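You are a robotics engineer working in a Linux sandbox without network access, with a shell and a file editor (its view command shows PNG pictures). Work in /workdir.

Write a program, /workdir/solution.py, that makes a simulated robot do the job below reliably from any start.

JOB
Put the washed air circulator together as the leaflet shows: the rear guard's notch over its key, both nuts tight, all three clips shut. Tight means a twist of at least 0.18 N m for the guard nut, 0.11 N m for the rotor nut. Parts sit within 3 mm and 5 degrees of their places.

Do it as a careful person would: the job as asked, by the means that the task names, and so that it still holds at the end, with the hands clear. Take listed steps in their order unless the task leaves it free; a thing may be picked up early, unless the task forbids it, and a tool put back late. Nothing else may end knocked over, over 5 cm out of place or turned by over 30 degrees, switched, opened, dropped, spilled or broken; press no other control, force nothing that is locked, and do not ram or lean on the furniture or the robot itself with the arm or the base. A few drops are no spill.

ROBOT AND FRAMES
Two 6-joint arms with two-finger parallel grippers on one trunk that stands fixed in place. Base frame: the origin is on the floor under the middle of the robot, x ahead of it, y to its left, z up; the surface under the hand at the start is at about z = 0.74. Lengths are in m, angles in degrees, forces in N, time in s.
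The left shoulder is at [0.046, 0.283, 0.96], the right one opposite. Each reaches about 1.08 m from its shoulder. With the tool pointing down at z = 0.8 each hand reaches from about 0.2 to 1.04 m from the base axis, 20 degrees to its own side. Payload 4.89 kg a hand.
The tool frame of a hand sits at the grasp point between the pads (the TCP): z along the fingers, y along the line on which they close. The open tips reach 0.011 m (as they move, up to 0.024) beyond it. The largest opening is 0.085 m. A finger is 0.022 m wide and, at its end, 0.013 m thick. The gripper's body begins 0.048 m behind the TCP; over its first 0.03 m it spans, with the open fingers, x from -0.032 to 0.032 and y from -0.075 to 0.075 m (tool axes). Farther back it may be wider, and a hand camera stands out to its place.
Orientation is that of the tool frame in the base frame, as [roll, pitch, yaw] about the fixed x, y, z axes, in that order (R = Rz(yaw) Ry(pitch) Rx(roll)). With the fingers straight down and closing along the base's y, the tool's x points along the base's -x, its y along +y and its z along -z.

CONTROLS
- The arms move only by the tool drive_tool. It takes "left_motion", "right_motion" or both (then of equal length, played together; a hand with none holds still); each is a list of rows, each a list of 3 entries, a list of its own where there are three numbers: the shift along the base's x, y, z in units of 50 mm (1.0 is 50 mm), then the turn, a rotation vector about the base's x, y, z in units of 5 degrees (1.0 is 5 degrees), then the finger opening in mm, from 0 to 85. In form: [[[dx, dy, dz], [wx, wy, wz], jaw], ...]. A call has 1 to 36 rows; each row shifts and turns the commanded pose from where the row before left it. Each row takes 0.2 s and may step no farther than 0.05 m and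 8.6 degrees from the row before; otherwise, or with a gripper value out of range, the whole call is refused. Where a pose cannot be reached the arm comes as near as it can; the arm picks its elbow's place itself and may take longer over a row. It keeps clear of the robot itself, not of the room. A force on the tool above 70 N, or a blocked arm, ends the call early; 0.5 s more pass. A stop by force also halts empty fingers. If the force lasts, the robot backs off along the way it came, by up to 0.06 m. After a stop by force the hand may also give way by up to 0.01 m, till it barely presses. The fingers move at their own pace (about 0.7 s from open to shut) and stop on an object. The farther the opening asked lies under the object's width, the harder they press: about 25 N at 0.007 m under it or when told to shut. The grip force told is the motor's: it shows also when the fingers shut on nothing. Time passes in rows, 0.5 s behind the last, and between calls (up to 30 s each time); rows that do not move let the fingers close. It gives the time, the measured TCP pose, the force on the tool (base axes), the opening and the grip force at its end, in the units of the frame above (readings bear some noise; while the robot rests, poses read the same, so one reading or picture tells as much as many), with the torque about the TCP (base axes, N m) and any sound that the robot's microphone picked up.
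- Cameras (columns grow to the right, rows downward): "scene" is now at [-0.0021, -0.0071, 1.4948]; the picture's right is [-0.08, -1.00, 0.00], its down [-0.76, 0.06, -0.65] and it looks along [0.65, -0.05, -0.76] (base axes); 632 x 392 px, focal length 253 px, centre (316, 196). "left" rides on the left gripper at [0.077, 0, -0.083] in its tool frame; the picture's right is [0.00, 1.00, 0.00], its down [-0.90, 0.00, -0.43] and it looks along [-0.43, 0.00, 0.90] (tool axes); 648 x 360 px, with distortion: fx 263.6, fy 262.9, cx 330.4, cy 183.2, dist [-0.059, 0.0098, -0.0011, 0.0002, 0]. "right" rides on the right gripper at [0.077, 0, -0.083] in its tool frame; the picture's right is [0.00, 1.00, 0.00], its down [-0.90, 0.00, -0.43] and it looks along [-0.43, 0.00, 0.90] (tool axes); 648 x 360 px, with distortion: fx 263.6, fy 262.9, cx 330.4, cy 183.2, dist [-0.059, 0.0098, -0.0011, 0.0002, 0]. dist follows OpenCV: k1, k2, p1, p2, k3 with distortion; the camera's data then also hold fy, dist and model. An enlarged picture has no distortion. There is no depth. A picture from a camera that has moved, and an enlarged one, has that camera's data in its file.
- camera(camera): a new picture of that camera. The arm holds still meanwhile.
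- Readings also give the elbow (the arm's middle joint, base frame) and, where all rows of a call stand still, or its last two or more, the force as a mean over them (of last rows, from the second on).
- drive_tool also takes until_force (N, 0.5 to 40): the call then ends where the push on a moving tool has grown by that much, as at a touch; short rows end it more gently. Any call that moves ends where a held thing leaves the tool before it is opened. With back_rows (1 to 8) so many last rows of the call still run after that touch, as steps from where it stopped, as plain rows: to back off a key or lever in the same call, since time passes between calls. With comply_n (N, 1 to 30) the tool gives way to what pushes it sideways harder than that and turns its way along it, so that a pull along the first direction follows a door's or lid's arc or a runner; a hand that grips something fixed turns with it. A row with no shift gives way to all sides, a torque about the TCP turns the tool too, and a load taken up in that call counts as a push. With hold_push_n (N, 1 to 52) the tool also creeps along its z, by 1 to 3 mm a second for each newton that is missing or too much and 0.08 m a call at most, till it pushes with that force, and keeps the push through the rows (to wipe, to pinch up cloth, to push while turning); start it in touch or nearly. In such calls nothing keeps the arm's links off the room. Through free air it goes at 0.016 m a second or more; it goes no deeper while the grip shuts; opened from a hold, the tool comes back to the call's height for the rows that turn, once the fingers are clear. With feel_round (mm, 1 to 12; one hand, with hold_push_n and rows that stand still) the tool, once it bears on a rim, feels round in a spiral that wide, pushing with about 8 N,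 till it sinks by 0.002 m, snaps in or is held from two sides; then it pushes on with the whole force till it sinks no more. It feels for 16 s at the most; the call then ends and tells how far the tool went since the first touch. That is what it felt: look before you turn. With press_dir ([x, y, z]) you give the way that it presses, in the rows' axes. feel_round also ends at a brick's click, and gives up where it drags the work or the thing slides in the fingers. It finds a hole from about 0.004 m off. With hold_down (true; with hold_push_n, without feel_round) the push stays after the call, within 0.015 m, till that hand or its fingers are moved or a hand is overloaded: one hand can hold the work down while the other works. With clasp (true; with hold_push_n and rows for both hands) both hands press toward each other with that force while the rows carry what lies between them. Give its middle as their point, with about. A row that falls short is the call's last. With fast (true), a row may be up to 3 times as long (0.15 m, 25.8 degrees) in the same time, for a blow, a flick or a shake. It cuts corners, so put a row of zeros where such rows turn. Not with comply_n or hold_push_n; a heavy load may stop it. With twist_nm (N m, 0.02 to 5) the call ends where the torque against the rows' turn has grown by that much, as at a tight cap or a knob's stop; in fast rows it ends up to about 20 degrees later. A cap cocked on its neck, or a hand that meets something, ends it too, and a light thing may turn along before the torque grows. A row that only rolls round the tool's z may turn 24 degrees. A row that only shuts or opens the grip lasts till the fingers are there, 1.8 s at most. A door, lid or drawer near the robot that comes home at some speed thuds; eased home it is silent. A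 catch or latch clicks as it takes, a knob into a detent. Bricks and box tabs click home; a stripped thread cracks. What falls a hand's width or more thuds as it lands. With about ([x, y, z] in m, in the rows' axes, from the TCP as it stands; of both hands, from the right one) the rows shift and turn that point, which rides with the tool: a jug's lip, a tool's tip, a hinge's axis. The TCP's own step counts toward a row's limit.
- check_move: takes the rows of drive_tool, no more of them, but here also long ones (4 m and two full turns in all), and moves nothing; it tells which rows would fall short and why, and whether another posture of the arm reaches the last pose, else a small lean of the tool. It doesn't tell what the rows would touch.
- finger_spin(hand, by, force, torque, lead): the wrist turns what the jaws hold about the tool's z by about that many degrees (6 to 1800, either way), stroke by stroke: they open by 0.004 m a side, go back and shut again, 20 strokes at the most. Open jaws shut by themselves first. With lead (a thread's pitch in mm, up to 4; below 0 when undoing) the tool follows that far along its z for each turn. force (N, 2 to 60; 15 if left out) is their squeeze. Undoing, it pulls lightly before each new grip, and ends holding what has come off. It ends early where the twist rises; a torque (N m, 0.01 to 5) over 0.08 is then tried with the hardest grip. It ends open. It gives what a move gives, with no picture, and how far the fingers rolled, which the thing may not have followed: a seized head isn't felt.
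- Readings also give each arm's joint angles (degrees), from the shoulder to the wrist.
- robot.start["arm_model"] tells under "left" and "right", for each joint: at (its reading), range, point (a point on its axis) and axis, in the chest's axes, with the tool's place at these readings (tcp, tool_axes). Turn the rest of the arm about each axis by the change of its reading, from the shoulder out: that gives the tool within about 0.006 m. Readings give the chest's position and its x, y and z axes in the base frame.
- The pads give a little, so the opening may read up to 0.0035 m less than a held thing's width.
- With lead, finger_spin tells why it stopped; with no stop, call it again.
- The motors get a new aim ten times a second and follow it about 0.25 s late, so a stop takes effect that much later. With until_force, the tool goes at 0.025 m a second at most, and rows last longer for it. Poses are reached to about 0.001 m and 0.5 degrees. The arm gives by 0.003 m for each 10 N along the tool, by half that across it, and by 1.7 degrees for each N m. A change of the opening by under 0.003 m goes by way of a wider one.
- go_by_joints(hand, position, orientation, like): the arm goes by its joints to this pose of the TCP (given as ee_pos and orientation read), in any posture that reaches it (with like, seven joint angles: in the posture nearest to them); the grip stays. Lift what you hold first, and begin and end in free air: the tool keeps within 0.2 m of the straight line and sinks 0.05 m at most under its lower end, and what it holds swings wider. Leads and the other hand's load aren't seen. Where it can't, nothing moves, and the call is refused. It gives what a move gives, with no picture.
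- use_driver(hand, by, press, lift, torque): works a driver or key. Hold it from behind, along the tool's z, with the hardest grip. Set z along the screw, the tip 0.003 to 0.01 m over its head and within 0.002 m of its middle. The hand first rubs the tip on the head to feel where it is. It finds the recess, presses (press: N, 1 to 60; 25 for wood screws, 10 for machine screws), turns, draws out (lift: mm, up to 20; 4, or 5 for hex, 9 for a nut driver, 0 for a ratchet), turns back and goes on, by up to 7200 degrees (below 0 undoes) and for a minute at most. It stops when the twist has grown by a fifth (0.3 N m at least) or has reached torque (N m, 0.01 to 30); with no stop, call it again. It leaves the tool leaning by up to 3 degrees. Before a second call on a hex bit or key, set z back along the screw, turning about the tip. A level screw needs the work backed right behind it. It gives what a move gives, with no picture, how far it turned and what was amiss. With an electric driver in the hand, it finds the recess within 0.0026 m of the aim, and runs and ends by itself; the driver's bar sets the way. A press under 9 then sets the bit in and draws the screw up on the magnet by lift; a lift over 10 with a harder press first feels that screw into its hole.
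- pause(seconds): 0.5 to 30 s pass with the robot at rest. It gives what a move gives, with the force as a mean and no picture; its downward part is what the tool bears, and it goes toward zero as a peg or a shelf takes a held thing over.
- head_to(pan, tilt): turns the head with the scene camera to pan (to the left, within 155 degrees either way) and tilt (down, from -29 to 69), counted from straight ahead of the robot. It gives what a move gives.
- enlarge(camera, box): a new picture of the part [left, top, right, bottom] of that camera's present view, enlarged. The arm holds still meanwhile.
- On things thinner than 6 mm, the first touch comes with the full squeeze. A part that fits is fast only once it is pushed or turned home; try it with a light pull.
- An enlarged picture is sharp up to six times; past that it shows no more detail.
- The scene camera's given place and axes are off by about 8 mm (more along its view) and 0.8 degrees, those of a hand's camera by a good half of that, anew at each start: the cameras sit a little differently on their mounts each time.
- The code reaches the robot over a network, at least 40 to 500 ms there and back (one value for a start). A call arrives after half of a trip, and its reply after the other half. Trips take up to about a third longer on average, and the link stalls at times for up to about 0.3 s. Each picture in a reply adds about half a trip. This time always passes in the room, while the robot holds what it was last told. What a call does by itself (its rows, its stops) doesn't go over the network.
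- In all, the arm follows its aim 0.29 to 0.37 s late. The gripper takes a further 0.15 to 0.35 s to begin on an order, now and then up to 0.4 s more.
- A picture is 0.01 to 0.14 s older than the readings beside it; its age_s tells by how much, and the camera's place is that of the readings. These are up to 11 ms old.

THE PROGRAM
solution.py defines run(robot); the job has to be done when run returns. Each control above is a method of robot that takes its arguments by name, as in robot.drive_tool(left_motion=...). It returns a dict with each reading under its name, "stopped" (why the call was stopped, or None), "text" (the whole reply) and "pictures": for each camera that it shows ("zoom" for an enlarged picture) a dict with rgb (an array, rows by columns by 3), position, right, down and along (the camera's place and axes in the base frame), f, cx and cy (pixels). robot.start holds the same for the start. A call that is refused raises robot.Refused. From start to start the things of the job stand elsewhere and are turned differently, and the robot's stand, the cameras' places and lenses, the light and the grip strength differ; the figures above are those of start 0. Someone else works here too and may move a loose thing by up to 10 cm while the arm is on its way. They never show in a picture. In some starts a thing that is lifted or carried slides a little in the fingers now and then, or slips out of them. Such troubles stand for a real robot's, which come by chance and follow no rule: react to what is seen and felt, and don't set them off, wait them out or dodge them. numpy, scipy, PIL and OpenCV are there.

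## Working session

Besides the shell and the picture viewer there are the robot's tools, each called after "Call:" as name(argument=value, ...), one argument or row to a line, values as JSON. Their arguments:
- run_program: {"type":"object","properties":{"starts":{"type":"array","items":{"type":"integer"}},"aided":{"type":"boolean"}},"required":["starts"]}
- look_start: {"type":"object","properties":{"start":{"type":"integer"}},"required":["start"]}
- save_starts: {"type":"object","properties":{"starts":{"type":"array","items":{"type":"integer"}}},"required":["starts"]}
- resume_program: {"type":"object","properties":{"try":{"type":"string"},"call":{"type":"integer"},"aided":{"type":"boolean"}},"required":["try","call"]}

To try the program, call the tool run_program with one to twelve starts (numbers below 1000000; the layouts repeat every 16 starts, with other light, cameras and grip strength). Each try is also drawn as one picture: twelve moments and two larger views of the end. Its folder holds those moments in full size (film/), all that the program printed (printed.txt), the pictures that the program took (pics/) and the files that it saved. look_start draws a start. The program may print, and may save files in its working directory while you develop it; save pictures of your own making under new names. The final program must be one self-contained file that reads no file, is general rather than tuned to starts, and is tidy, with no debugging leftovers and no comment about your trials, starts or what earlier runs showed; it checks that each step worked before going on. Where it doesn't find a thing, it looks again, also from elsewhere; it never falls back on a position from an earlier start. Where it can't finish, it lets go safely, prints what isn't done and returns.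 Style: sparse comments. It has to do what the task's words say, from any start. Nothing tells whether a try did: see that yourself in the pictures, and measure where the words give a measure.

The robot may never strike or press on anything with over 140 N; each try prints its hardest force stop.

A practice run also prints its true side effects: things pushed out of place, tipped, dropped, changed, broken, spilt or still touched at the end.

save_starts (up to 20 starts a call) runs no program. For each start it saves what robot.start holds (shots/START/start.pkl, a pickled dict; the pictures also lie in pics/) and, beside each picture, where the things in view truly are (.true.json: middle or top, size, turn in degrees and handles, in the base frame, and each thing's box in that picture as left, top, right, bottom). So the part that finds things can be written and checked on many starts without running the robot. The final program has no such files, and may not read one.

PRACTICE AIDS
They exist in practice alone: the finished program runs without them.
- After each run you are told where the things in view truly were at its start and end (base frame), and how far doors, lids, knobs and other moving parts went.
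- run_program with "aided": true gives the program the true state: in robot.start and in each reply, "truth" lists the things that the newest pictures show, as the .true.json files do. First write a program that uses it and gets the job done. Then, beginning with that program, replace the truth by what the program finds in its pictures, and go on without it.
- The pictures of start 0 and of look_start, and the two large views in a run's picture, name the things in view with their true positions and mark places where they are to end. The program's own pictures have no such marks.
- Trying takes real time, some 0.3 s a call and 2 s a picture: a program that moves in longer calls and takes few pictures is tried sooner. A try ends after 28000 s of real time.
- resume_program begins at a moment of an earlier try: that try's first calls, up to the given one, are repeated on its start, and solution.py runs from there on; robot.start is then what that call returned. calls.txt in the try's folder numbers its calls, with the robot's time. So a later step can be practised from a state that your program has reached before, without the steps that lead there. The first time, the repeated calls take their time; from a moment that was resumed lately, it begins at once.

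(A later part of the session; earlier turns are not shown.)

```bash
cd /workdir && cat src/c_arm.py && cat src/d_parts.py
```

```text
# ---------------------------------------------------------------- arms

def finger_balls(gap):
    tip, half = fingertip(gap), gap / 2
    balls = [(x, half + 0.0065, tip - z, 0.007) for x in (-0.005, 0.005) for z in (0.007, 0.018, 0.03)]
    balls += [(0.0, half + 0.014, tip - 0.045, 0.016), (0.0, half / 2 + 0.025, tip - 0.06, 0.018)]
    return np.array(balls + [(x, -y, z, r) for x, y, z, r in balls])


HAND_BALLS = np.array(
    [(x, y, -0.066, 0.02) for x in (-0.014, 0.014) for y in (-0.055, -0.025, 0.0, 0.025, 0.055)]
    + [(0.0, 0.0, -z, 0.043) for z in (0.1, 0.135, 0.17, 0.21, 0.26)]
    + [(0.082, 0.0, -0.094, 0.03), (0.055, 0.0, -0.125, 0.025)])


class Arm:
    """One arm: readings, reach, clearance and guarded moves."""

    def __init__(self, robot, name, room):
        self.robot, self.name, self.room = robot, name, room
        self.side = 1 if name == "left" else -1
        start = robot.start
        self.base = np.add(start["chest position"], start["arm_model"][name]["point"][0])
        self.load = None
        self.read(start)
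        self.jaw = min(85.0, 1000 * self.gap)
        self.camera = Camera(self, start["pictures"][name])

    def read(self, reply):
        self.p = np.array(reply[self.name + "_ee_pos"], float)
        self.R = Rotation.from_euler("xyz", reply[self.name + "_orientation"], degrees=True).as_matrix()
        self.gap = reply[self.name + "_finger_gap"]
        self.force = np.array(reply.get(self.name + "_mean force", reply[self.name + "_force"]), float)
        self.torque = np.array(reply[self.name + "_ft_torque"], float)
        self.stopped = reply["stopped"]
        self.heard = str(reply.get("heard") or "")
        if self.load:
            p, R = self.load.in_hand
            self.load.p, self.load.R = self.p + self.R @ p, self.R @ R
        return reply

    def take(self, part):
        """From here on the part's pose follows the hand."""
        self.load = part
        part.in_hand = self.R.T @ (part.p - self.p), self.R.T @ part.R

    def leave(self):
        self.load.in_hand = None
        self.load = None

    def holding(self, p, R):
        """The tool's pose that gives the load this pose."""
        own_p, own_R = self.load.in_hand
        axes = R @ own_R.T
        return p - axes @ own_p, axes

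    def heading(self, point):
        d = point - self.base
        return bearing(d) + self.side * np.degrees(np.arcsin(np.clip(0.1333 / norm(d[..., :2]), -1, 1)))

    def posture(self, p, R):
        """Spare reach, wrist roll, and balls (centres, radii) round the forearm and wrist."""
        z = R[..., 2]
        wrist = p - 0.242 * z
        heading = self.heading(wrist)
        ahead, out = radial(heading), self.side * radial(heading + 90.0)
        link = unit(np.cross(z, out * self.side))
        knuckle = wrist - 0.0997 * link
        end = knuckle + 0.1333 * out
        span = end - self.base
        length = norm(span)
        rise = np.arctan2(span[..., 2], dot(span, ahead))
        rise = rise + np.arccos(np.clip((length ** 2 + 0.425 ** 2 - 0.392 ** 2) / (0.85 * length), -1, 1))
        elbow = self.base + 0.425 * (ahead * np.cos(rise)[..., None] + UP * np.sin(rise)[..., None])
        roll = np.degrees(np.arctan2(dot(np.cross(link, R[..., 0]), z), -dot(link, R[..., 0])))
        balls = [end + (elbow - end) * t for t in np.linspace(0, 0.9, 7)]
        balls += [end + 0.025 * out, end - 0.06 * out, knuckle - 0.025 * link, knuckle + 0.04 * link]
        return 0.817 - length, roll, np.stack(balls, -2), np.full(len(balls), 0.048)

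    def clearance(self, p, R, gap=None, touching=(), with_load=True):
        """Least distance to the room. Fingers and load may touch the table and the things named."""
        _, _, centres, radii = self.posture(p, R)

        def placed(balls):
            return p[..., None, :] + np.einsum("...ij,nj->...ni", R, balls[:, :3])

        skip = [self.load] if self.load else []
        least = self.room.clearance(np.concatenate([centres, placed(HAND_BALLS)], -2),
                                    np.r_[radii, HAND_BALLS[:, 3]], skip)
        front = finger_balls(self.gap if gap is None else gap)
        if self.load and with_load:
            front = np.vstack([front, self.load.balls_in_hand()])
        near = self.room.clearance(placed(front), front[:, 3], skip + list(touching), table=not touching)
        return np.minimum(least, near)

    def cost(self, p, R, need=0.004, **kwargs):
        """How awkward these poses are; infinite where out of reach or too near to something."""
        spare, roll, _, _ = self.posture(p, R)
        room = self.clearance(p, R, **kwargs)
        cost = 1500 * np.maximum(0.03 - spare, 0) + 800 * np.maximum(0.025 - room, 0)
        cost = cost + 0.02 * abs(roll) + 0.5 * np.maximum(abs(roll) - 150, 0)
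        return np.where((spare > 0.004) & (abs(roll) < 168) & (room > need), cost, np.inf)

    def _angles(self, p, R):
        """Lean as a rotation vector, and yaw unwrapped to suit the wrist's roll."""
        lean = tipping(-R[:, 2])
        yaw = bearing(-(turn(-lean) @ R)[:, 0])
        about = self.heading(p - 0.242 * R[:, 2]) + self.posture(p, R)[1]
        return lean, about + wrap(yaw - about)

    def line(self, start, goal, step=0.04, ease=False):
        (p0, R0), (p1, R1) = start, goal
        (lean0, yaw0), (lean1, yaw1) = self._angles(p0, R0), self._angles(p1, R1)
        swing = abs(yaw1 - yaw0) + np.degrees(norm(lean1 - lean0))
        rows = max(norm(p1 - p0) / step, swing / 8.0, 1e-3)
        n = int(np.ceil(rows * (1.3 if ease and rows > 1 else 1.0)))
        t = np.arange(1, n + 1) / n
        if ease:
            t = t - 0.28 * np.sin(2 * np.pi * t) / (2 * np.pi)
        axes = turn(lean0 + np.outer(t, lean1 - lean0)) @ spin(yaw0 + t * (yaw1 - yaw0)) @ TOOL_DOWN
        return p0 + np.outer(t, p1 - p0), axes

    def _rows(self, points, axes):
        shifts = np.diff(np.vstack([self.p, points]), axis=0) / 0.05
        before = np.concatenate([self.R[None], axes[:-1]])
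        turns = Rotation.from_matrix(axes @ before.transpose(0, 2, 1)).as_rotvec(degrees=True) / 5
        return [[s.tolist(), w.tolist(), self.jaw] for s, w in zip(shifts, turns)]

    def still(self, rows):
        return [[[0, 0, 0], [0, 0, 0], self.jaw]] * rows

    def drive(self, rows, **options):
        heard = ""
        for i in range(0, len(rows), 36):
            self.read(self.robot.drive_tool(**{self.name + "_motion": rows[i:i + 36]}, **options))
            heard += self.heard
            if self.stopped:
                break
        self.heard = heard
        return not self.stopped

    def follow(self, points, axes, settle=0, **options):
        return self.drive(self._rows(points, axes) + self.still(settle), **options)

    def move(self, p, R=None, step=0.03, settle=0, **options):
        """Straight move; False if something stopped it."""
        goal = (np.array(p, float), self.R if R is None else R)
        return self.follow(*self.line((self.p, self.R), goal, step, not options), settle, **options)

    def move_exactly(self, p, R):
        for _ in range(3):
            self.move(p, R, step=0.015, settle=1)
            if norm((self.p - p)[:2]) < 0.0005:
                break

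    def feel(self):
        self.drive(self.still(5))
        return self.force

    def grip(self, jaw):
        self.jaw = float(jaw)
        self.drive(self.still(1))

    def _raised(self, p, R, height):
        via = np.array([p[0], p[1], max(p[2], height)])
        while self.posture(via, R)[0] < 0.01 and norm(via - self.base) > 0.4:
            via = via - 0.005 * radial(bearing(via - self.base))
        return via if via[2] > p[2] else p, R

    def route(self, p, R):
        """The lowest way to this pose that keeps clear of the room."""
        start, goal = (self.p, self.R), (p, R)
        need = min(0.02, self.clearance(*start) - 0.002, self.clearance(*goal) - 0.002)
        heights = np.arange(TABLE + 0.1, TABLE + 0.52, 0.04)
        ways = [[start, goal]]
        ways += [[start, self._raised(*start, h), self._raised(*goal, h), goal] for h in heights]
        for h in heights:
            backed = [(q - 0.08 * A[:, 2] if A[2, 2] < -0.1 else q, A) for q, A in (start, goal)]
            ways.append([start, backed[0], *(self._raised(*b, h) for b in backed), backed[1], goal])
        for way in ways:
            legs = [(a, b) for a, b in zip(way, way[1:]) if a[0] is not b[0] or a[1] is not b[1]]
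            if not legs:
                return []
            points, axes = map(np.concatenate, zip(*(self.line(a, b, 0.015) for a, b in legs)))
            spare, roll, _, _ = self.posture(points, axes)
            least = min(0.002, self.posture(*start)[0] - 0.001)
            if spare.min() > least and abs(np.diff(roll, prepend=roll[0])).max() < 90:
                if self.clearance(points, axes).min() >= need:
                    return legs
        raise Trouble(f"no clear way for the {self.name} arm")

    def travel(self, p, R, jaw=None, settle=1):
        if jaw is not None:
            self.jaw = float(jaw)
        legs = self.route(np.array(p, float), R)
        if legs:
            step = 0.025 if self.load else 0.045
            points, axes = map(np.concatenate, zip(*(self.line(a, b, step, True) for a, b in legs)))
            if not self.follow(points, axes, settle):
                raise Trouble(f"the {self.name} arm was stopped: {self.stopped}")

    def park(self):
        p = self.base + [0.36, 0.0, TABLE + 0.44 - self.base[2]]
        if norm(self.p - p) > 0.02:
            self.travel(p, tool_axes(0.0), jaw=85, settle=0)

    def sight(self, target, spot, yaws=range(-150, 151, 30), leans=range(0, 56, 5), ways=(-60, -30, 0, 30, 60)):
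        """Cheapest pose that brings the target to this spot of the tool frame, with its cost."""
        yaw, lean, toward = grid(yaws, leans, ways)
        heading = self.heading(target)
        R = tool_axes(heading + yaw, lean, heading + toward)
        p = target - R @ spot
        cost = self.cost(p, R, need=0.015) + lean + 0.01 * abs(toward) + 0.04 * angle_between(R, self.R)
        best = cost.argmin()
        return cost[best], p[best], R[best]
# ---------------------------------------------------------------- the things on the table

GUARD_SEAT = 0.105
SHAFT_TOP = 0.169
CLIP_TURNS = (0, 120, 240)
BLADE = np.array([(18.1, -32.0, 3.6), (24.6, -41.7, 3.3), (36.5, -50.3, 3.7), (51.4, -48.2, 4.8), (64.9, -34.5, 6.7),
                  (70.3, -21.5, 8.9), (73.2, -6.9, 11.1), (69.7, 10.2, 13.7), (59.8, 17.4, 14.6),
                  (46.1, 13.9, 14.8), (27.3, 5.0, 14.9)]) / 1000


def sector(radii, bearings, z):
    r, a = grid(radii, bearings)
    return r[:, None] * radial(a) + z * UP


def thrice(points):
    return np.vstack([points @ spin(t).T for t in CLIP_TURNS])


class Thing:
    """A thing's pose (the middle of its underside) and its shape as upright cylinders (x, y, radius, low, high)."""
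    name = ""
    solids = ()
    edges = ()
    template = ()
    marks = ()
    proof = ()

    def __init__(self):
        self.p, self.R = None, np.eye(3)
        self.in_hand = None
        solids = np.array(self.solids)
        self.radius, self.height = (norm(solids[:, :2]) + solids[:, 2]).max(), solids[:, 4].max()

    @property
    def yaw(self):
        return yaw_of(self.R)

    def distance(self, points):
        q = ((points - self.p) @ self.R)[..., None, :]
        solids = np.array(self.solids)
        side = norm(q[..., :2] - solids[:, :2]) - solids[:, 2]
        above = np.maximum(solids[:, 3] - q[..., 2], q[..., 2] - solids[:, 4])
        outside = np.hypot(np.maximum(side, 0), np.maximum(above, 0))
        return (outside + np.minimum(np.maximum(side, above), 0)).min(-1)

    def hulls(self, margin=0.0):
        out = radial(np.arange(0, 360, 20.0))
        return [self.p + np.vstack([(x, y, z) + (r + margin) * out for z in (low, high)]) @ self.R.T
                for x, y, r, low, high in self.solids]

    def balls_in_hand(self):
        p, R = self.in_hand
        balls = []
        for x, y, r, low, high in self.solids:
            size = min(r, (high - low) / 2)
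            rim = (r - size) * radial(np.arange(0, 360, 24.0 if r > 0.04 else 90.0)) + (x, y, (low + high) / 2)
            balls.append(np.c_[p + rim @ R.T, np.full(len(rim), size)])
        return np.vstack(balls)

    def outline(self, margin=0.008):
        return np.vstack(self.hulls(margin) + [h + margin * UP for h in self.hulls()])

    def find_turn(self, views, swing=180.0):
        """Turns the model, by swing at most, to where its marks show best."""
        if not self.marks:
            return
        turns = spin(np.arange(-swing, swing + 0.1, 1.5))
        total = 0
        for layer, points in self.marks:
            places = self.p + points @ (self.R @ turns).swapaxes(1, 2)
            values = np.hstack([view.seen(layer, places) for view in views])
            total = total + np.nansum(values, 1) / np.maximum(np.isfinite(values).sum(1), 0.3 * values.shape[1])
        self.R = self.R @ turns[ndimage.gaussian_filter1d(total, 1.5).argmax()]

    def gauge(self, view, play, doubt, frame=np.eye(3), pivot=None, swing=15.0):
        """Refines the pose from a close view; False, with the pose unchanged, if the thing isn't there.

        play gives how far the thing may have shifted along the frame's axes and turned about them at the pivot.
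        """
        p, R = self.p, self.R
        pivot = p if pivot is None else pivot
        steps = [0.001] * 3 + [0.0015 / self.radius] * 3
        moves = grid(*[step * np.arange(-round(x / step), round(x / step) + 1) for x, step in zip(play, steps)]).T
        turns = turn(moves[:, 3:] @ frame.T)
        swept = sweep(view, self.edges, p, R, pivot + moves[:, :3] @ frame.T + turns @ (p - pivot), turns @ R)
        for (self.p, self.R), reach in ((swept, 0.004), ((p, R), 0.016)):
            self.find_turn([view], swing)
            self.p, self.R, shares, _ = fit([view], self.edges, self.p, self.R, doubt, reach, frame=frame)
            if shares[:len(self.proof)] @ self.proof >= 1:
                return True
        self.p, self.R = p, R
        return False


class Part(Thing):
    """A thing to be mounted. Heights are those of its underside above the table."""
    width = grip_low = entry = rest = seat = 0.0
    home = None
    turns = np.arange(0.0, 360.0, 15.0)
    hold_play = (0.006, 0, 0.01, 0, 0.25, 0)
    hold_doubt = np.array([0.005, 0.001, 0.005, 0.01, 0.05, 0.05])

    @property
    def jaw(self):
        return 1000 * self.width + 18

    def grips(self):
        """Tool poses in the part's frame, and how much each is disliked."""
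        lean, yaw = grid(range(0, 51, 5), (0, 180))
        R = tool_axes(yaw, lean, 0.0)
        shift, angle = np.minimum(0.0004 * lean, 0.006), np.radians(lean)
        tip = np.c_[shift * np.cos(angle), 0 * lean, self.grip_low + 0.011 * np.sin(angle)]
        return tip - fingertip(self.width) * R[..., 2], R, lean


class Motor(Thing):
    """Its x axis points to the key."""
    name = "motor"
    solids = [(0, 0, 0.075, 0, 0.02), (0, 0, 0.05, 0, 0.106), (0, 0, 0.014, 0.106, SHAFT_TOP)]
    boss = [(0.0139, 0.1061), (0.0135, 0.1227)]
    edges = [ring([(0.0739, 0.002), (0.075, 0.0132)], "green"), ring(boss, "not green"),
             ring([(0.007, 0.128)], "light", samples=36, reach=0.002)]
    proof = (1.0, 1.0)
    key = strip([(0.0148, -0.0026, 0.1055), (0.019, -0.0026, 0.1055), (0.019, 0.0026, 0.1055),
                 (0.0148, 0.0026, 0.1055)], "red", spacing=0.0008, thick=0.002, reach=0.003)
    template = [("teal", disc(0, 0.07, 0.012), 0, 1), ("teal", disc(0.02, 0.036, 0.105), 0, 1),
                ("not teal", disc(0.085, 0.11, 0.0), 0, 1)]
    spot = np.array([0.0, 0.0, 0.16])

    def find_key(self, views):
        turns = spin(np.arange(0.0, 360.0, 1.5))
        places = self.p + sector((0.0155, 0.017, 0.0185), (-7, -3.5, 0, 3.5, 7), 0.1065) @ turns.swapaxes(1, 2)
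        R = turns[sum(np.nansum(view.seen("orange", places), 1) for view in views).argmax()]
        facing = [v for v in views if abs(wrap(bearing(v.position - self.p) - yaw_of(R))) < 115]
        if not facing:
            return False
        _, self.R, shares, _ = fit(facing, [self.key], self.p, R, ON_TABLE * [0.005, 0.005, 1, 1, 1, 1], 0.003)
        return shares[0] > 0.4


class RearGuard(Part):
    """Its x axis points to the notch and to one clip."""
    name = "rear guard"
    solids = [(0, 0, 0.092, 0.014, 0.042), (0, 0, 0.066, 0, 0.014), (-0.092, 0, 0.022, 0.03, 0.04)]
    solids += [(*0.106 * radial(t)[:2], 0.015, 0.032, 0.048) for t in CLIP_TURNS]
    rim = [ring([(0.0913, 0.0343), (0.0918, 0.0423)], "light"),
           ring([(0.0861, 0.0355), (0.0856, 0.0391), (0.089, 0.042)], "light", inner=True, reach=0.003, weight=0.5)]
    plate = [ring([(0.0392, 0.0025), (0.0398, 0.0039)], "light"),
             ring([(0.0166, 0.002), (0.0145, 0.0038)], "light", inner=True, samples=48, reach=0.004)]
    clips = [strip([(a, y, 0.0355), (b, y, 0.0355)], "shade", CLIP_TURNS, 0.0012, 0.0025, reach=0.004)
             for a, b, y in ((0.101, 0.11, -0.0075), (0.11, 0.101, 0.0075))]
    edges = rim + plate + clips
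    template = [("white", disc(0.018, 0.038, 0.003), 0, 0.9), ("white", disc(0.084, 0.092, 0.04), 0.1, 0.5),
                ("not white", disc(0.048, 0.075, 0.02), 0, 0.8), ("plain", disc(0.1, 0.115, 0.02), 0.1, 0.7)]
    marks = [("dark", thrice(sector((0.102, 0.108, 0.114), (-3, 0, 3), 0.038))),
             ("teal", sector((0.104, 0.106, 0.108), np.arange(172, 189, 2), 0.035)),
             ("not white", sector((0.0165, 0.018), (-6, 0, 6), 0.002))]
    spot = np.array([0.01, 0.0, 0.21])
    proof = (1.2, 0.5)
    width, entry, rest, seat = 0.0065, 0.125, GUARD_SEAT, GUARD_SEAT
    turns = np.zeros(1)
    hold_play = (0, 0, 0.004, 0.3, 0.12, 0)
    hold_doubt = LOOSE

    def grips(self):
        """The rim is pinched between the clips and the handle, with the fingers along the basket's wall."""
        at, flip = grid([a for a in range(0, 360, 6) if abs(wrap(a, 120)) >= 24 and abs(a - 180) >= 30], (90, -90))
        R = tool_axes(at + flip, 18.0, at + 180)
        return 0.088 * radial(at) + 0.0385 * UP - 0.006 * R[..., 2], R, 0.2 * (60 - abs(wrap(at, 120)))


class GuardNut(Part):
    name = "guard nut"
    solids = [(0, 0, 0.0235, 0, 0.015)]
    edges = [ring([(0.0227, 0.015)], "shade", either_way=True),
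             ring([(0.01455, 0.015)], "shade", inner=True, either_way=True),
             ring([(0.0231, 0.0), (0.0229, 0.015)], "shade", weight=0.5)]
    template = [("dark", disc(0, 0.021, 0.008), 0, 0.8), ("not dark", disc(0.032, 0.045, 0.0), 0, 1),
                ("plain", disc(0.032, 0.05, 0.0), 0, 0.9)]
    spot = np.array([0.0, 0.0, 0.1])
    proof = (0.7, 1.0)
    width, grip_low = 0.045, 0.0045
    pitch, twist = 1.5, 0.23
    entry, rest, seat = 0.125, 0.1165, 0.1085


class Rotor(Part):
    name = "rotor"
    solids = [(0, 0, 0.073, 0, 0.016), (0, 0, 0.018, 0, 0.028)]
    edges = [strip(BLADE, "red", CLIP_TURNS),
             ring([(0.0044, 0.028)], "light", inner=True, samples=24, reach=0.003, weight=2)]
    template = [("orange", disc(0, 0.022, 0.018), 0, 0.9), ("orange", disc(0.035, 0.068, 0.01), 0, 0.5),
                ("not orange", disc(0.08, 0.1, 0.01), 0, 1), ("plain", disc(0.08, 0.1, 0.0), 0.2, 0.8)]
    marks = [("orange", thrice(sector((0.035, 0.05, 0.06), np.arange(-52, 13, 4), 0.01))),
             ("not orange", thrice(sector((0.035, 0.05, 0.06), np.arange(22, 57, 4), 0.01)))]
    spot = np.array([0.0, 0.0, 0.12])
    proof = (1.8,)
    width, grip_low = 0.0352, 0.017
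    entry, rest, seat = SHAFT_TOP, 0.128, 0.128


class RotorNut(Part):
    name = "rotor nut"
    solids = [(0, 0, 0.0145, 0, 0.021)]
    edges = [ring([(0.014, 0.0003), (0.0138, 0.0171), (0.0116, 0.0206)], "cream")]
    template = [("white", disc(0, 0.012, 0.016), 0, 0.7), ("not white", disc(0.022, 0.034, 0.016), 0, 1),
                ("plain", disc(0.025, 0.042, 0.0), 0, 0.9)]
    spot = np.array([0.0, 0.0, 0.1])
    proof = (1.5,)
    width, grip_low = 0.0275, 0.006
    pitch, twist = 1.25, 0.17
    entry, rest, seat = SHAFT_TOP, 0.1638, 0.156


class FrontGuard(Part):
    name = "front guard"
    solids = [(0, 0, 0.092, 0, 0.022), (0, 0, 0.078, 0.02, 0.044), (0, 0, 0.022, 0.044, 0.059)]
    edges = [ring([(0.0903, 0.0061), (0.0913, 0.012)], "light", reach=0.004),
             ring([(0.0217, 0.0466), (0.0216, 0.0563), (0.0193, 0.0592)], "green")]
    template = [("teal", disc(0, 0.018, 0.056), 0, 0.8), ("not teal", disc(0.032, 0.06, 0.05), 0, 1),
                ("white", disc(0.082, 0.091, 0.012), 0.1, 0.5), ("not white", disc(0.1, 0.115, 0.01), 0.1, 0.8)]
    spot = np.array([0.005, 0.0, 0.16])
    proof = (1.0, 1.0)
    width, grip_low = 0.0424, 0.047
    entry, rest, seat = 0.147, 0.1413, 0.1413


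def on_board(across, up):
    """Points of the leaflet's leaning face."""
    x, v = grid(across, up)
    return np.c_[x, 0.505 * v, 0.863 * v]


class Leaflet(Thing):
    """Its origin is the middle of its lower front edge; y points to its back."""
    name = "leaflet"
    solids = [(0, 0.1, 0.235, 0, 0.265)]
    corners = np.vstack([box_corners((-0.21, 0.21), (0, 0.193), (0,)),
                         box_corners((-0.21, 0.21), (0.155, 0.193), (0.265,))])
    edges = [strip(on_board((-0.21, 0.21), (0.002,)), "light", spacing=0.01),
             strip(on_board((0.21,), (0.002, 0.3)), "light", spacing=0.01),
             strip(on_board((-0.21,), (0.3, 0.002)), "light", spacing=0.01)]
    across = np.arange(-0.2, 0.201, 0.02)
    template = [("white", on_board(across, (0.012,)), 0, 0.7),
                ("white", on_board(across, (0.135,)), 0.2, 0.6),
                ("plain", box_corners(across, (-0.015, -0.03), (0,)), 0, 0.8),
                ("not white", box_corners((-0.235, -0.25), (0, 0.015), (0.01,)), 0.2, 1),
                ("not white", box_corners((0.235, 0.25), (0, 0.015), (0.01,)), 0.2, 1),
                ("teal", on_board((-0.17, -0.157, -0.144), (0.166,)), 0.2, 0.6),
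                ("teal", on_board((0.03, 0.045, 0.06), (0.038,)), 0.2, 0.6)]

    def distance(self, points):
        x, y, z = np.moveaxis((points - self.p) @ self.R, -1, 0)
        section = np.max([0.505 * z - 0.863 * y, -y, y - 0.193, z - 0.265], 0)
        end = abs(x) - 0.21
        return np.hypot(np.maximum(section, 0), np.maximum(end, 0)) + np.minimum(np.maximum(section, end), 0)

    def hulls(self, margin=0.0):
        grown = self.corners + margin * np.sign(self.corners - [0, 0.1, 0]) * [1, 0.3, 1]
        return [self.p + grown @ self.R.T]


class Room:
    """The table and what is known to stand on it."""

    def __init__(self):
        self.things = []

    def placed(self, skip=()):
        return [t for t in self.things if t.p is not None and t.in_hand is None and t not in skip]

    def clearance(self, centres, radii, skip=(), table=True):
        distance = centres[..., 2] - TABLE if table else np.ones(centres.shape[:-1])
        for thing in self.placed(skip):
            distance = np.minimum(distance, thing.distance(centres))
        return (distance - radii).min(-1)


def table_colour(views, centre):
    """The commonest colour on the table round this point."""
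    pixels = []
    for view in views:
        uv = view.project(centre + disc(0.09, 0.15, -centre[2] + TABLE)[::5])
        column, row = uv[view.sample("open", uv) > 0.99].astype(int).T
        pixels.append(view.rgb[row, column])
    pixels = np.vstack(pixels).astype(float)
    colour = np.median(pixels, 0)
    for _ in range(4):
        colour = np.median(pixels[norm(pixels / colour - 1) <= np.percentile(norm(pixels / colour - 1), 60)], 0)
    return colour.astype(np.float32)


def find_leaflet(views, leaflet):
    chart = Chart(views, cell=0.01)
    score, yaw = max((chart.score(leaflet.template, yaw).max(), yaw) for yaw in range(0, 360, 4))
    if score < 0.12:
        return False
    _, p = chart.peaks(chart.score(leaflet.template, yaw), 1)[0]
    leaflet.p, leaflet.R = fit(views, leaflet.edges, p, spin(yaw), reach=0.016, finest=0.004)[:2]
    return True
```

```bash
cd /workdir && cat src/e_job.py
```

```text
# ---------------------------------------------------------------- the job

STATIONS = [(0.48, 0.25, 1.25, 0), (0.64, 0.16, 1.25, 10), (0.74, 0.3, 1.22, 10)]
AROUND = [dict(yaws=[0]), dict(yaws=[-100]), dict(yaws=[-30], leans=range(25, 56, 5), ways=[-60, -45, -30]),
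          dict(yaws=[30], leans=range(25, 56, 5), ways=[60, 45, 30]), dict(yaws=[100])]
TABLE_PLAY = (0.015, 0.015, 0, 0, 0, 0)
FAN_PLAY = (0.004, 0.004, 0.012, 0, 0, 0)
STAND_OFF = 0.07
HOVER = 0.197


class Job:
    def __init__(self, robot):
        self.robot, self.room = robot, Room()
        self.arms = [Arm(robot, name, self.room) for name in ("left", "right")]
        self.motor, self.leaflet = Motor(), Leaflet()
        self.parts = [RearGuard(), GuardNut(), Rotor(), RotorNut(), FrontGuard()]
        self.rear, self.guard_nut, self.rotor, self.rotor_nut, self.front = self.parts
        self.room.things = [self.motor, self.leaflet, *self.parts]
        self.fan = [self.motor]

    def use(self, arm):
        for other in self.arms:
            if other is not arm:
                other.park()
        self.arm = arm
        return arm

    # ------------------------------------------------------------ finding and measuring

    def survey(self):
        views = []
        for arm in self.arms:
            arm.park()
        for x, y, z, lean in STATIONS:
            for arm in self.arms:
                arm.travel([x, y * arm.side, z], tool_axes(0.0, lean, 0.0))
                views.append(arm.camera.shoot())
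        return views

    def candidates(self, thing, views, count=3):
        hidden = [hull for other in self.room.placed([thing]) for hull in other.hulls(0.003)]
        chart = Chart(views, hidden)
        peaks = chart.peaks(chart.score(thing.template), count, max(0.04, thing.radius))
        return [p for score, p in peaks if score > 0.08]

    def get_bearings(self):
        """Finds everything on the table and corrects both cameras' mounts."""
        views = [View(arm.camera, arm.camera.first) for arm in self.arms]
        for arm in self.arms:
            arm.move([*arm.p[:2], max(arm.p[2], TABLE + 0.42)])
        for attempt in range(3):
            views = views[:2 * (attempt == 0)] + self.survey()
            if self.find_motor(views) and all(self.calibrate(arm) for arm in self.arms):
                break
        else:
            raise Trouble("the motor was not found")
        for view in views:
            view.layers.clear()
        find_leaflet(views, self.leaflet)
        self.sketch(views)
        for part in self.parts:
            if part.p is None or not self.inspect(part):
                self.find(part, views)

    def find_motor(self, views):
        own = [[view for view in views if view.camera is arm.camera] for arm in self.arms]
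        for arm, seen in zip(self.arms, own):
            arm.camera.grey = np.median([view.rgb for view in seen], (0, 1, 2)).astype(np.float32)
        places = self.candidates(self.motor, views, 1)
        if not places:
            return False
        self.motor.p = places[0]
        for arm, seen in zip(self.arms, own):
            arm.camera.grey = table_colour(seen, self.motor.p)
        for view in views:
            view.layers.clear()
        return find_leaflet(views, self.leaflet)

    def sketch(self, views):
        """Takes the likeliest place for each part, the plainest to see first."""
        for part in (self.front, self.rotor, self.rear, self.guard_nut, self.rotor_nut):
            part.p = next(iter(self.candidates(part, views, 1)), None)

    def circle(self, arm, target, depth):
        """Takes the arm's camera round a point, and stops at each place."""
        self.use(arm)
        for options in AROUND:
            cost, p, R = arm.sight(target, np.array([0.0, 0.0, depth]), **options)
            if np.isfinite(cost):
                arm.travel(p, R, jaw=85)
                yield arm.camera

    def calibrate(self, arm):
        motor = self.motor
        views = [camera.enlarge(motor.outline(0.012)) for camera in self.circle(arm, motor.p + 0.125 * UP, 0.12)]
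        if len(views) < 3:
            return False
        p, _, shares, fix = fit(views, motor.edges[:2], motor.p, motor.R, reach=0.016, calibrate=True)
        if shares.min() < 0.5:
            return False
        arm.camera.fix = fix
        motor.p = fit(views, motor.edges, p, motor.R, reach=0.002)[0]
        return motor.find_key(views)

    def at_fan(self, thing):
        return thing is not self.motor and thing.p[2] > TABLE + 0.08

    def glance(self, thing, swing=15.0):
        """Measures a thing from where the hand is."""
        view = self.arm.camera.enlarge(thing.outline(0.016))
        if self.at_fan(thing):
            return thing.gauge(view, FAN_PLAY, LOOSE, swing=swing)
        return thing.gauge(view, TABLE_PLAY, ON_TABLE, swing=swing)

    def watcher(self, target, spot):
        """The arm that sees this point best, with the cost and its pose."""
        choices = [(arm, *arm.sight(target, spot)) for arm in self.arms]
        return min(choices, key=lambda choice: choice[1] + 10 * (choice[0] is not self.arm))

    def inspect(self, thing):
        arm, cost, p, R = self.watcher(thing.p + thing.height / 2 * UP, thing.spot)
        if not np.isfinite(cost):
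            return False
        self.use(arm).travel(p, R, jaw=85)
        return self.glance(thing, 180.0)

    def outlooks(self, near):
        """Sets of pictures: from over a place, from round it, then of the whole table."""
        if near is not None:
            arm, cost, p, R = self.watcher(near, np.array([0.0, 0.0, 0.3]))
            if np.isfinite(cost):
                self.use(arm).travel(p, R, jaw=85)
                yield [arm.camera.shoot()]
            yield [camera.shoot() for camera in self.circle(arm, near, 0.25)]
        yield self.survey()

    def find(self, thing, views=None):
        near = None if thing.p is None else np.append(thing.p[:2], TABLE)
        for views in itertools.chain([views], self.outlooks(near)):
            thing.p = None
            for p in self.candidates(thing, views) if views else ():
                thing.p, thing.R = p, np.eye(3)
                if self.inspect(thing):
                    return
            thing.p = None
        raise Trouble(f"the {thing.name} was not found")

    def shift_fan(self, mark, p, R):
        """Moves the rest of the fan as this piece of it has moved from (p, R)."""
        change = spin(wrap(mark.yaw - yaw_of(R)) if mark is self.rear else 0.0)
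        for thing in self.fan:
            if thing is not mark:
                thing.p = np.append((mark.p + change @ (thing.p - p))[:2], thing.p[2])
                thing.R = change @ thing.R

    def gauge_fan(self, load=()):
        mark = next(t for t in (self.front, self.rear, self.motor) if t in self.fan)
        p, R = mark.p, mark.R
        view = self.arm.camera.enlarge(mark.outline(0.016)).hide(load)
        if not mark.gauge(view, TABLE_PLAY, ON_TABLE):
            raise Trouble("the fan is not where it was")
        self.shift_fan(mark, p, R)

    def check_fan(self):
        """Measures the fan past the side of the load."""
        arm = self.arm
        middle, aside = arm.load.in_hand[0][1], 1.5 * arm.load.radius + 0.05
        spots = [np.array([0.0, y, 0.19]) for y in (middle - aside, middle + aside) if abs(y) < 0.21]
        cost, p, R = min((arm.sight(self.motor.p + 0.13 * UP, spot) for spot in spots), key=lambda c: c[0])
        if not np.isfinite(cost):
            raise Trouble("no view of the fan")
        arm.travel(p, R)
        self.gauge_fan(arm.load.hulls(0.004))

    def check_hold(self):
        """Measures how the load sits in the fingers."""
        arm, part = self.arm, self.arm.load
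        if arm.gap < part.width - 0.004:
            raise Trouble(f"the {part.name} has left the fingers")
        closing = unit(arm.R[:, 1] * [1, 1, 0])
        frame = np.c_[np.cross(closing, UP), closing, UP]
        pinch = arm.p + (fingertip(arm.gap) - 0.008) * arm.R[:, 2]
        if part.gauge(arm.camera.enlarge(part.outline()), part.hold_play, part.hold_doubt, frame, pinch):
            arm.take(part)

    # ------------------------------------------------------------ handling

    def grip_poses(self, part, p, R):
        """Tool poses for each of the part's grips (rows) at each turn that it allows (columns)."""
        own_p, own_R, _ = part.grips()
        axes = R @ spin(part.turns)
        return p + np.einsum("tij,gj->gti", axes, own_p), axes[None] @ own_R[:, None]

    def grip_cost(self, arm, part, p, R, touching):
        gap = part.jaw / 1000
        cost = arm.cost(p, R, gap=gap, touching=touching, with_load=False)
        return cost + 0.3 * arm.cost(p - STAND_OFF * R[..., 2], R, gap=gap, touching=touching, with_load=False)

    def seat_pose(self, part, height):
        return self.motor.p + height * UP, self.motor.R if part is self.rear else np.eye(3)

    def plan_grip(self, part, upright):
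        """The arm and the grip that suit both picking the part up and setting it on the fan."""
        touching = [part, *self.fan]
        choices = []
        for arm in self.arms:
            cost = self.grip_cost(arm, part, *self.grip_poses(part, part.p, part.R),
                                  touching if self.at_fan(part) else [part])
            there = self.grip_cost(arm, part, *self.grip_poses(part, *self.seat_pose(part, part.rest)), touching)
            dislike = part.grips()[2]
            cost = cost + (there.min(1) + np.where(upright & (dislike > 0), np.inf, dislike))[:, None]
            choices.append((cost.min() + 5 * (arm is not self.arm), arm, np.unravel_index(cost.argmin(), cost.shape)))
        cost, arm, index = min(choices, key=lambda choice: choice[0])
        if not np.isfinite(cost):
            raise Trouble(f"the {part.name} is out of reach")
        return arm, index

    def approach(self, part, upright=False):
        """Brings the open fingers round the part, after a look from just above it."""
        for _ in range(3):
            arm, index = self.plan_grip(part, upright)
            planned, R = (pose[index] for pose in self.grip_poses(part, part.p, part.R))
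            self.use(arm).travel(planned - STAND_OFF * R[:, 2], R, jaw=part.jaw)
            if not self.glance(part):
                raise Trouble(f"the {part.name} is not where it was")
            p, R = (pose[index] for pose in self.grip_poses(part, part.p, np.eye(3) if upright else part.R))
            if upright:
                R = spin(yaw_of(arm.R @ TOOL_DOWN)) @ TOOL_DOWN
            if norm(p - planned) < 0.004:
                break
        arm.move(p - 0.045 * R[:, 2], R)
        arm.move(p, R, step=0.004, until_force=3)
        if norm(arm.p - p) > 0.003:
            raise Trouble(f"the fingers met something at the {part.name}")
        return arm

    def pick(self, part):
        arm = self.approach(part)
        arm.grip(0)
        if abs(arm.gap - part.width) > 0.004:
            raise Trouble(f"the fingers did not close on the {part.name}")
        rise = max(0.03, TABLE + HOVER - part.p[2]) if self.at_fan(part) else 0.03
        part.home = part.home if self.at_fan(part) else part.p
        arm.take(part)
        if not arm.move(arm.p + rise * UP, step=0.012, settle=1):
            raise Trouble(f"the {part.name} did not lift")
        self.check_hold()

    def retreat(self):
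        arm = self.arm
        arm.move(arm.p - STAND_OFF * arm.R[:, 2], step=0.02)

    def let_go(self):
        arm = self.arm
        jaw = arm.load.jaw
        arm.leave()
        arm.grip(jaw)
        self.retreat()

    def easiest_turn(self, p, touching):
        """The level pose of the load at p that suits the arm best."""
        arm, part = self.arm, self.arm.load
        axes = spin(part.yaw + np.arange(0.0, 360.0, 15.0))
        poses = arm.holding(p, axes)
        cost = self.grip_cost(arm, part, *poses, touching) + 0.03 * angle_between(poses[1], arm.R)
        return axes[cost.argmin()]

    def lower(self, part, R):
        """Lowers the load onto the fan; True once it rests where it should."""
        arm = self.arm

        def pose(height):
            return arm.holding(self.motor.p + height * UP, R)

        def seated():
            return part.p[2] - TABLE < part.rest + 0.002 and tilt_of(part.R) < 3

        arm.travel(*pose(HOVER))
        self.check_hold()
        arm.move_exactly(*pose(max(part.entry, SHAFT_TOP) + 0.008))
        if part.entry < SHAFT_TOP:
            if not arm.move(*pose(part.entry + 0.008), step=0.004, until_force=3):
                return False
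            self.check_hold()
        arm.move_exactly(*pose(part.entry + 0.004))
        if part is self.rear:
            self.ease_on(*pose(part.rest))
            self.check_hold()
            return seated()
        arm.move(*pose(part.rest - 0.002), step=0.002, until_force=3)
        if not seated():
            arm.drive(arm.still(3), hold_push_n=6, feel_round=3, press_dir=[0, 0, -1])
            arm.move(arm.p - (part.p[2] - TABLE - part.rest + 0.002) * UP, step=0.002, until_force=3)
        return seated()

    def ease_on(self, p, R):
        """Goes down to this pose and gives way to the side that the load is pushed to."""
        arm = self.arm
        free = arm.feel()
        for _ in range(6):
            if arm.move(p, R, step=0.002, until_force=2):
                return
            push = (arm.feel() - free) * [1, 1, 0]
            if norm(push) > 0.7:
                p = p + 0.0007 * unit(push)
                arm.move([*p[:2], arm.p[2] + 0.0005], R)

    def place(self, part):
        arm = self.arm
        for _ in range(4):
            self.check_fan()
            R = self.motor.R if part is self.rear else self.easiest_turn(self.motor.p + part.rest * UP, self.fan)
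            if self.lower(part, R):
                self.let_go()
                return
            arm.move(arm.p + (TABLE + HOVER - part.p[2]) * UP, step=0.008)
            self.check_hold()
        raise Trouble(f"the {part.name} does not go on")

    def sits(self, part):
        """Whether the part is seen at its place on the fan."""
        p, R = self.seat_pose(part, part.rest)
        if not self.glance(part) and not self.inspect(part):
            raise Trouble(f"the {part.name} is not seen on the fan")
        off = part.p - p
        turned = abs(wrap(part.yaw - yaw_of(R))) if part is self.rear else 0.0
        return norm(off[:2]) < 0.003 and off[2] < 0.0025 and tilt_of(part.R) < 4 and turned < 3

    def put_back(self):
        """Sets the load down where it was picked up."""
        arm, part = self.arm, self.arm.load
        R = self.easiest_turn(part.home, [part])
        arm.travel(*arm.holding(part.home + 0.03 * UP, R))
        arm.move(*arm.holding(part.home - 0.002 * UP, R), step=0.003, until_force=3)
        self.let_go()

    def recover(self, part):
        """Empties the hand, then finds the fan and the part again."""
        arm = self.arm
        if arm.load:
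            arm.drive(arm.still(4))
            if arm.gap > part.width - 0.004:
                self.put_back()
            else:
                self.let_go()
        else:
            arm.grip(max(arm.jaw, part.jaw))
            self.retreat()
        self.find(part)

    def mount(self, part):
        for _ in range(6):
            try:
                self.pick(part)
                self.place(part)
                if self.sits(part):
                    self.fan.append(part)
                    return
            except Trouble as trouble:
                print(f"{trouble}; looking again")
                self.recover(part)
        raise Trouble(f"the {part.name} is not on")

    def tighten(self, nut):
        for _ in range(8):
            arm = self.approach(nut, upright=True)
            arm.read(self.robot.finger_spin(hand=arm.name, by=900, lead=nut.pitch, torque=nut.twist))
            tight = "rose to the torque" in (arm.stopped or "")
            arm.jaw = nut.jaw
            self.retreat()
            if tight and self.glance(nut) and nut.p[2] - TABLE < nut.seat + 0.002:
                return
        raise Trouble(f"the {nut.name} is not tight")

    # ------------------------------------------------------------ clips

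    def clip_path(self, angle, lean, flip, openings):
        """Tool poses that swing the clip at this angle of the rear guard up about its hinge."""
        way = self.rear.yaw + angle
        R, out, a = tool_axes(way + flip, lean, way), radial(way), np.radians(openings)[:, None]
        tip = self.rear.p + 0.102 * out + 0.0315 * UP + 0.019 * (out * np.cos(a) + UP * np.sin(a))
        return tip - fingertip(0.016) * R[:, 2], np.tile(R, (len(a), 1, 1))

    def clip_open(self, angle):
        lever = self.rear.p + sector((0.109, 0.112, 0.115), angle + np.arange(-2.0, 3.0), 0.038) @ self.rear.R.T
        return self.arm.camera.enlarge(self.rear.outline()).seen("dark", lever)

    def shut_clip(self, angle):
        swing = np.arange(0.0, 89.0, 8.0)
        choices = []
        for arm, lean, flip in itertools.product(self.arms, (0, 5, 10, 15, 20), (0, 180)):
            p, R = self.clip_path(angle, lean, flip, swing)
            cost = self.grip_cost(arm, self.rear, p, R, self.fan).max() + 2 * lean + 5 * (arm is not self.arm)
            choices.append((cost, arm, lean, flip))
        cost, arm, lean, flip = min(choices, key=lambda choice: choice[0])
        if not np.isfinite(cost):
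            raise Trouble("a clip is out of reach")
        p, R = self.clip_path(angle, lean, flip, swing)
        self.use(arm).travel(p[0] - STAND_OFF * R[0, :, 2], R[0], jaw=32)
        self.gauge_fan()
        p, R = self.clip_path(angle, lean, flip, swing)
        arm.move(p[0] - 0.03 * R[0, :, 2], R[0])
        clicked = False
        if arm.move(p[0], R[0], step=0.003, until_force=3):
            arm.grip(14)
            arm.follow(p[1:], R[1:], settle=2)
            clicked = "click" in arm.heard
            arm.grip(32)
        self.retreat()
        self.clip_open(angle)
        return clicked

    def shut_clips(self):
        for angle in CLIP_TURNS:
            if not any(self.shut_clip(angle) for _ in range(3)):
                raise Trouble("a clip is not shut")

    # ------------------------------------------------------------ the whole

    def steps(self):
        return [("finding the parts", self.get_bearings),
                ("rear guard on", lambda: self.mount(self.rear)),
                ("guard nut on", lambda: self.mount(self.guard_nut)),
                ("guard nut tight", lambda: self.tighten(self.guard_nut)),
                ("rotor on", lambda: self.mount(self.rotor)),
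                ("rotor nut on", lambda: self.mount(self.rotor_nut)),
                ("rotor nut tight", lambda: self.tighten(self.rotor_nut)),
                ("front guard on", lambda: self.mount(self.front)),
                ("clips shut", self.shut_clips)]

    def stand_clear(self):
        try:
            if self.arm.load:
                self.put_back()
            for arm in self.arms:
                arm.park()
        except (Trouble, self.robot.Refused) as trouble:
            print(f"The arms could not be parked: {trouble}")


def run(robot):
    job = Job(robot)
    steps = job.steps()
    try:
        while steps:
            steps[0][1]()
            steps.pop(0)
        print("The air circulator is assembled.")
    except (Trouble, robot.Refused) as trouble:
        print(f"Stopped: {trouble}. Not done: {', '.join(name for name, _ in steps)}.")
    job.stand_clear()
```

```bash
cd /workdir && cat dev/spy.py build.py lg.sh dev/ed.py dev/g.py dev/rg.py; ls dev runs; ls runs/019_start3 | head -30
```

```text
# ======== development spy
import pickle as _pk, time as _tm, traceback as _tb, base64 as _b64
_LOG=open('log.txt','w');_S=dict(n=0,clock=0,T={},k=0)
_NM={'motor':'circulator motor','rear guard':'rear wire guard','front guard':'front wire guard'}
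np.set_printoptions(precision=1,suppress=True,linewidth=200)
def _log(*a):print(f"{_S['n']:4d} {_S['clock']:6.1f}",*a,file=_LOG,flush=True)
class _Robot:
    def __init__(s,r):
        s._r=r;s.start=r.start;s.Refused=r.Refused
    def __getattr__(s,name):
        f=getattr(s._r,name)
        def g(**k):
            _S['n']+=1;r=f(**k);_S['clock']=r.get('clock',_S['clock'])
            if name in('camera','enlarge'):_S['T']={t['name']:t for t in r.get('truth',[])}
            if r.get('stopped') or r.get('heard') or name=='finger_spin' or 'feel_round' in k:
                h=k.get('hand') or ('left' if 'left_motion' in k else 'right')
                _log('     >',name,{a:b for a,b in k.items() if 'motion' not in a},str(r.get('stopped'))[:110],{a:b for a,b in r.items() if not a.startswith(('left','right','chest','head','text','pict','truth','clock','stopped'))},'z',r[h+'_ee_pos'][2],'gap',r[h+'_finger_gap'],'F',r[h+'_force'])
            return r
        return g
def _vs(t):
    d=_S['T'].get(_NM.get(t.name,t.name))
    if not d or t.p is None:return ''
    c=t.p+t.R@np.array([-.0095*(t.name=='rear guard'),0,{'motor':.0845,'rear guard':.021}.get(t.name,t.height/2)])
    e=(c-d['centre'])*1e3
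    if t.name=='rotor':e=e[2:]
    y=f" dyaw {wrap(t.yaw-d['yaw']+90):.1f}" if t.name in('motor','rear guard') else ''
    return f"| err {e} truetilt {d.get('tilt')}{y}"
_fit=fit
def fit(*a,**k):
    r=_fit(*a,**k);_S['sh']=r[2];return r
_gauge=Thing.gauge
_feel=Arm.feel
def _fl(a):
    r=_feel(a);_log('     feel',r,a.torque*100);return r
Arm.feel=_fl
def _g(self,view,*a,**k):
    p0,R0=self.p,self.R;t0=_tm.process_time();ok=_gauge(self,view,*a,**k)
    _log('   gauge',self.name,'HELD' if self.in_hand else '','ok' if ok else 'FAIL',(_S['sh']*100).astype(int),'p',(self.p-[0,0,TABLE])*1e3,'moved',(self.p-p0)*1e3,f'tilt {tilt_of(self.R):.1f}',_vs(self),f'{_tm.process_time()-t0:.1f}s')
    _pk.dump(dict(n=_S['n'],name=self.name,p0=p0,R0=R0,p=self.p,R=self.R,a=a,k=k,ok=ok,fix=view.camera.fix,grey=view.camera.grey,held=bool(self.in_hand),T=_S['T'],
        view={k:v for k,v in view.__dict__.items() if k not in('camera','layers','rgb')},open=np.packbits(view.layer('open')>.5)),open('gauges.pkl','ab'))
    return ok
Thing.gauge=_g
def _wrap(name):
    f=getattr(Job,name)
    def g(self,*a,**k):
        _log(name,*[getattr(x,'name',x) for x in a if isinstance(x,(Thing,Arm,int,float,bool))])
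        try:r=f(self,*a,**k)
        except Trouble as e:
            if not getattr(e,'seen',0):_log('!! TROUBLE',e);e.seen=1
            raise
        if name=='plan_grip':
            R=self.grip_poses(a[0],a[0].p,a[0].R)[1][r[1]];_log('   ->',r[0].name,f'lean {tilt_of(-R):.0f}',tuple(int(i) for i in r[1]))
        elif name=='calibrate':_log('   ->',r,a[0].camera.fix*1e3,_vs(self.motor))
        elif name=='candidates':_log('   ->',[p[:2]*1e3 for p in r])
        elif isinstance(r,(bool,np.bool_)):_log('   ->',name,r)
        return r
    setattr(Job,name,g)
for _n in _WRAP:_wrap(_n)
def _state(job):
    return dict(things=[{k:v for k,v in t.__dict__.items()} for t in job.room.things],fan=[job.room.things.index(t) for t in job.fan],
        cams=[{k:(v if k!='first' else dict(v,rgb=None)) for k,v in a.camera.__dict__.items() if k!='arm'} for a in job.arms],arm=job.arms.index(job.arm),jaws=[a.jaw for a in job.arms],
        model=job.robot.start['arm_model'],n=_S['n'])
_steps=Job.steps
def _st(job):
    S=_steps(job);first=0
    if _RESUME:
        D=_pk.loads(_b64.b64decode(_RESUME));first=D['i'];_S['n']=D['n']
        for t,d in zip(job.room.things,D['things']):t.__dict__.update(d)
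        job.fan=[job.room.things[i] for i in D['fan']];job.arm=job.arms[D['arm']]
        for a,d,j in zip(job.arms,D['cams'],D['jaws']):a.camera.__dict__.update(d);a.camera.first['rgb']=np.zeros((360,648,3),np.uint8);a.jaw=j
    def mk(i,n,f):
        def g():
            _log('=====',i,n)
            if i:
                job.arm.drive(job.arm.still(1));_pk.dump(dict(_state(job),i=i),open(f'state{i}.pkl','wb'))
            f()
        return n,g
    return [mk(i,n,f) for i,(n,f) in enumerate(S)][first:_LAST]
Job.steps=_st
_run=run
def run(robot):
    r=_Robot(robot)
    if _RESUME:
        D=_pk.loads(_b64.b64decode(_RESUME));r.start=dict(robot.start,arm_model=D['model'],pictures={n:dict(c['first'],rgb=np.zeros((360,648,3),np.uint8)) for n,c in zip(('left','right'),D['cams'])})
    try:_run(r)
    except Exception:
        _log(_tb.format_exc());print(_tb.format_exc()[-600:])
    _log('END')
import sys,glob,base64,re,pickle
src='\n\n'.join(open(f).read().rstrip('\n')+'\n' for f in sorted(glob.glob('src/[a-z]_*.py')))
if len(sys.argv)>1:
    res=None;last=None
    for a in sys.argv[2:]:
        if a.endswith('.pkl'):res=base64.b64encode(open(a,'rb').read()).decode();print('resume call',pickle.load(open(a,'rb'))['n'])
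        else:last=int(a)
    names=[n for n in re.findall(r'    def (\w+)\(self',src[src.index('class Job'):]) if n not in('__init__','use','at_fan','watcher','grip_poses','grip_cost','seat_pose','steps','clip_path','glance','circle','outlooks','shift_fan','retreat','easiest_turn','gauge_fan','check_hold') and not n.startswith('_')]
    src+=f'\n_RESUME={res!r};_LAST={last};_WRAP={names!r}\n'+open('dev/spy.py').read()
open('solution.py','w').write(src)
compile(src,'solution.py','exec')
#!/bin/bash
# lg.sh run from to
awk -v a=$2 -v b=$3 '$1>=a&&$1<=b' runs/$1/log.txt | grep -vE '^ *[0-9]+ +[0-9.]+ (pick|approach|plan_grip|place|check_fan|let_go|mount|lower|ease_on|sits|clip_open)( |$)' | sed 's/stopped in row/row/; s/(\(left\|right\) hand): the force on the tool changed by as much as was asked; the commanded pose now[a-z ]*/FORCE/; s/ [0-9.]*s$//; s/  */ /g; s/truetilt/tt/' | cut -c1-${4:-230}
def sub(f,a,b,n=1):
    f='/workdir/src/'+{'a':'a_base','b':'b_vision','c':'c_arm','d':'d_parts','e':'e_job'}[f]+'.py'
    s=open(f).read();assert a in s,(f,a);open(f,'w').write(s.replace(a,b,n))
def between(f,a,b,new):
    f='/workdir/src/'+{'a':'a_base','b':'b_vision','c':'c_arm','d':'d_parts','e':'e_job'}[f]+'.py'
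    s=open(f).read();i=s.index(a);j=s.index(b,i+1) if b else len(s);open(f,'w').write(s[:i]+new+s[j:])
exec(open('dev/off.py').read())
CLS={c.name:c for c in (Motor,RearGuard,GuardNut,Rotor,RotorNut,FrontGuard)}
NM={'motor':'circulator motor','rear guard':'rear wire guard','front guard':'front wire guard'}
def gauges(run):
    f=open(f'runs/{run}/gauges.pkl','rb');G=[]
    while 1:
        try:G.append(pickle.load(f))
        except EOFError:return [dict(g,run=run) for g in G]
import json,functools
@functools.cache
def metas(run):return [(f,json.load(open(f))) for f in sorted(glob.glob(f'runs/{run}/pics/*.json')) if 'true' not in f]
def view_of(g):
    v=View.__new__(View);v.__dict__.update(g['view']);v.camera=types.SimpleNamespace(fix=g['fix'],grey=g['grey'])
    fs=min((norm(np.subtract(j['position'],v.position))+abs(j['cx']-.5-v.centre[0])*1e-3+abs(j['f']-v.focal[0])*1e-3+1e-6*abs(int(os.path.basename(f)[:3])-1.2*g['n']),f[:-4]+'png') for f,j in metas(g['run']))[1:]
    v.rgb=np.array(Image.open(fs[0]).convert('RGB'));v.layers={'open':np.unpackbits(g['open'])[:v.rgb.shape[0]*v.rgb.shape[1]].reshape(v.rgb.shape[:2]).astype(np.float32)}
    return v
def regauge(g):
    t=CLS[g['name']]();t.p,t.R=g['p0'],g['R0'];v=view_of(g);ok=t.gauge(v,*g['a'],**g['k']);return t,v,ok
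def pic(g,t=None,v=None):
    v=v or view_of(g);im=draw(v,CLS[g['name']].edges,*((t.p,t.R) if t else (g['p'],g['R'])))
    im[v.layer('open')<.5]=im[v.layer('open')<.5]*.7+[0,0,70]
    cv2.putText(im,f"{g['run'][4:]} {g['n']} {g['ok']}",(3,14),0,.5,(255,255,0),1);return im
if __name__=='__main__' and len(sys.argv)>1:
    ims=[]
    for a in sys.argv[1:]:
        run,ns=a.split(':');G={g['n']:g for g in gauges(run)}
        ims+=[pic(G[int(n)]) for n in ns.split(',')]
    sheet(ims,2 if len(ims)<=6 else 3,s=1.4 if len(ims)<=4 else 1)
__name__='x';exec(open('dev/g.py').read())
np.set_printoptions(precision=1)
name=sys.argv[1]
for run in sys.argv[2:]:
    for g in gauges(run):
        if g['name']!=name:continue
        t,v,ok=regauge(g);sh=fit([v],t.edges,t.p,t.R,np.full(6,1e-6),.0012)[2];d=g['T'].get(NM.get(name,name));e=''
        if d:
            c=t.p+t.R@np.array([-.0095*(t.name=='rear guard'),0,{'motor':.0845,'rear guard':.021}.get(t.name,t.height/2)]);e=f"{(c-d['centre'])*1e3} tt {d['tilt']} {wrap(t.yaw-d['yaw']+90):.1f}"
        print(run[4:],g['n'],'H' if g['held'] else '-',ok,(sh*100).astype(int),f'tilt {tilt_of(t.R):.1f}',e)
dev:
ba.py
blade.py
c3.npy
cal.pkl
collect_tail.py
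e1.py
e2.py
e3.py
e4.py
e5.py
e6.py
e7.py
e8.py
e9.py
ed.py
g.py
geo.py
geo2.py
kin_test.py
off.py
plan.py
rg.py
shape.py
shape2.py
side.py
spy.py
t1.py
t10.py
t11.py
t12.py
t13.py
t2.py
t3.py
t4.py
t5.py
t6.py
t7.py
t8.py
t9.py
vt.py
x0.py

runs:
002_start3
003_start3
004_start3
005_start3
006_start3
007_start3
008_start3
009_start3
010_start3
011_start3
012_start3
013_start3
014_start3
015_start3
016_start0
016_start1
017_start18
017_start19
017_start20
017_start21
017_start22
017_start23
017_start24
017_start25
017_start26
017_start27
017_start28
017_start29
018_start0
018_start1
018_start5
018_start9
019_start0
019_start1
019_start10
019_start3
019_start4
019_start5
calls.txt
film
film.png
gauges.pkl
log.txt
pics
printed.txt
solution.py
state1.pkl
state2.pkl
state3.pkl
state4.pkl
state5.pkl
state6.pkl
state7.pkl
state8.pkl
```

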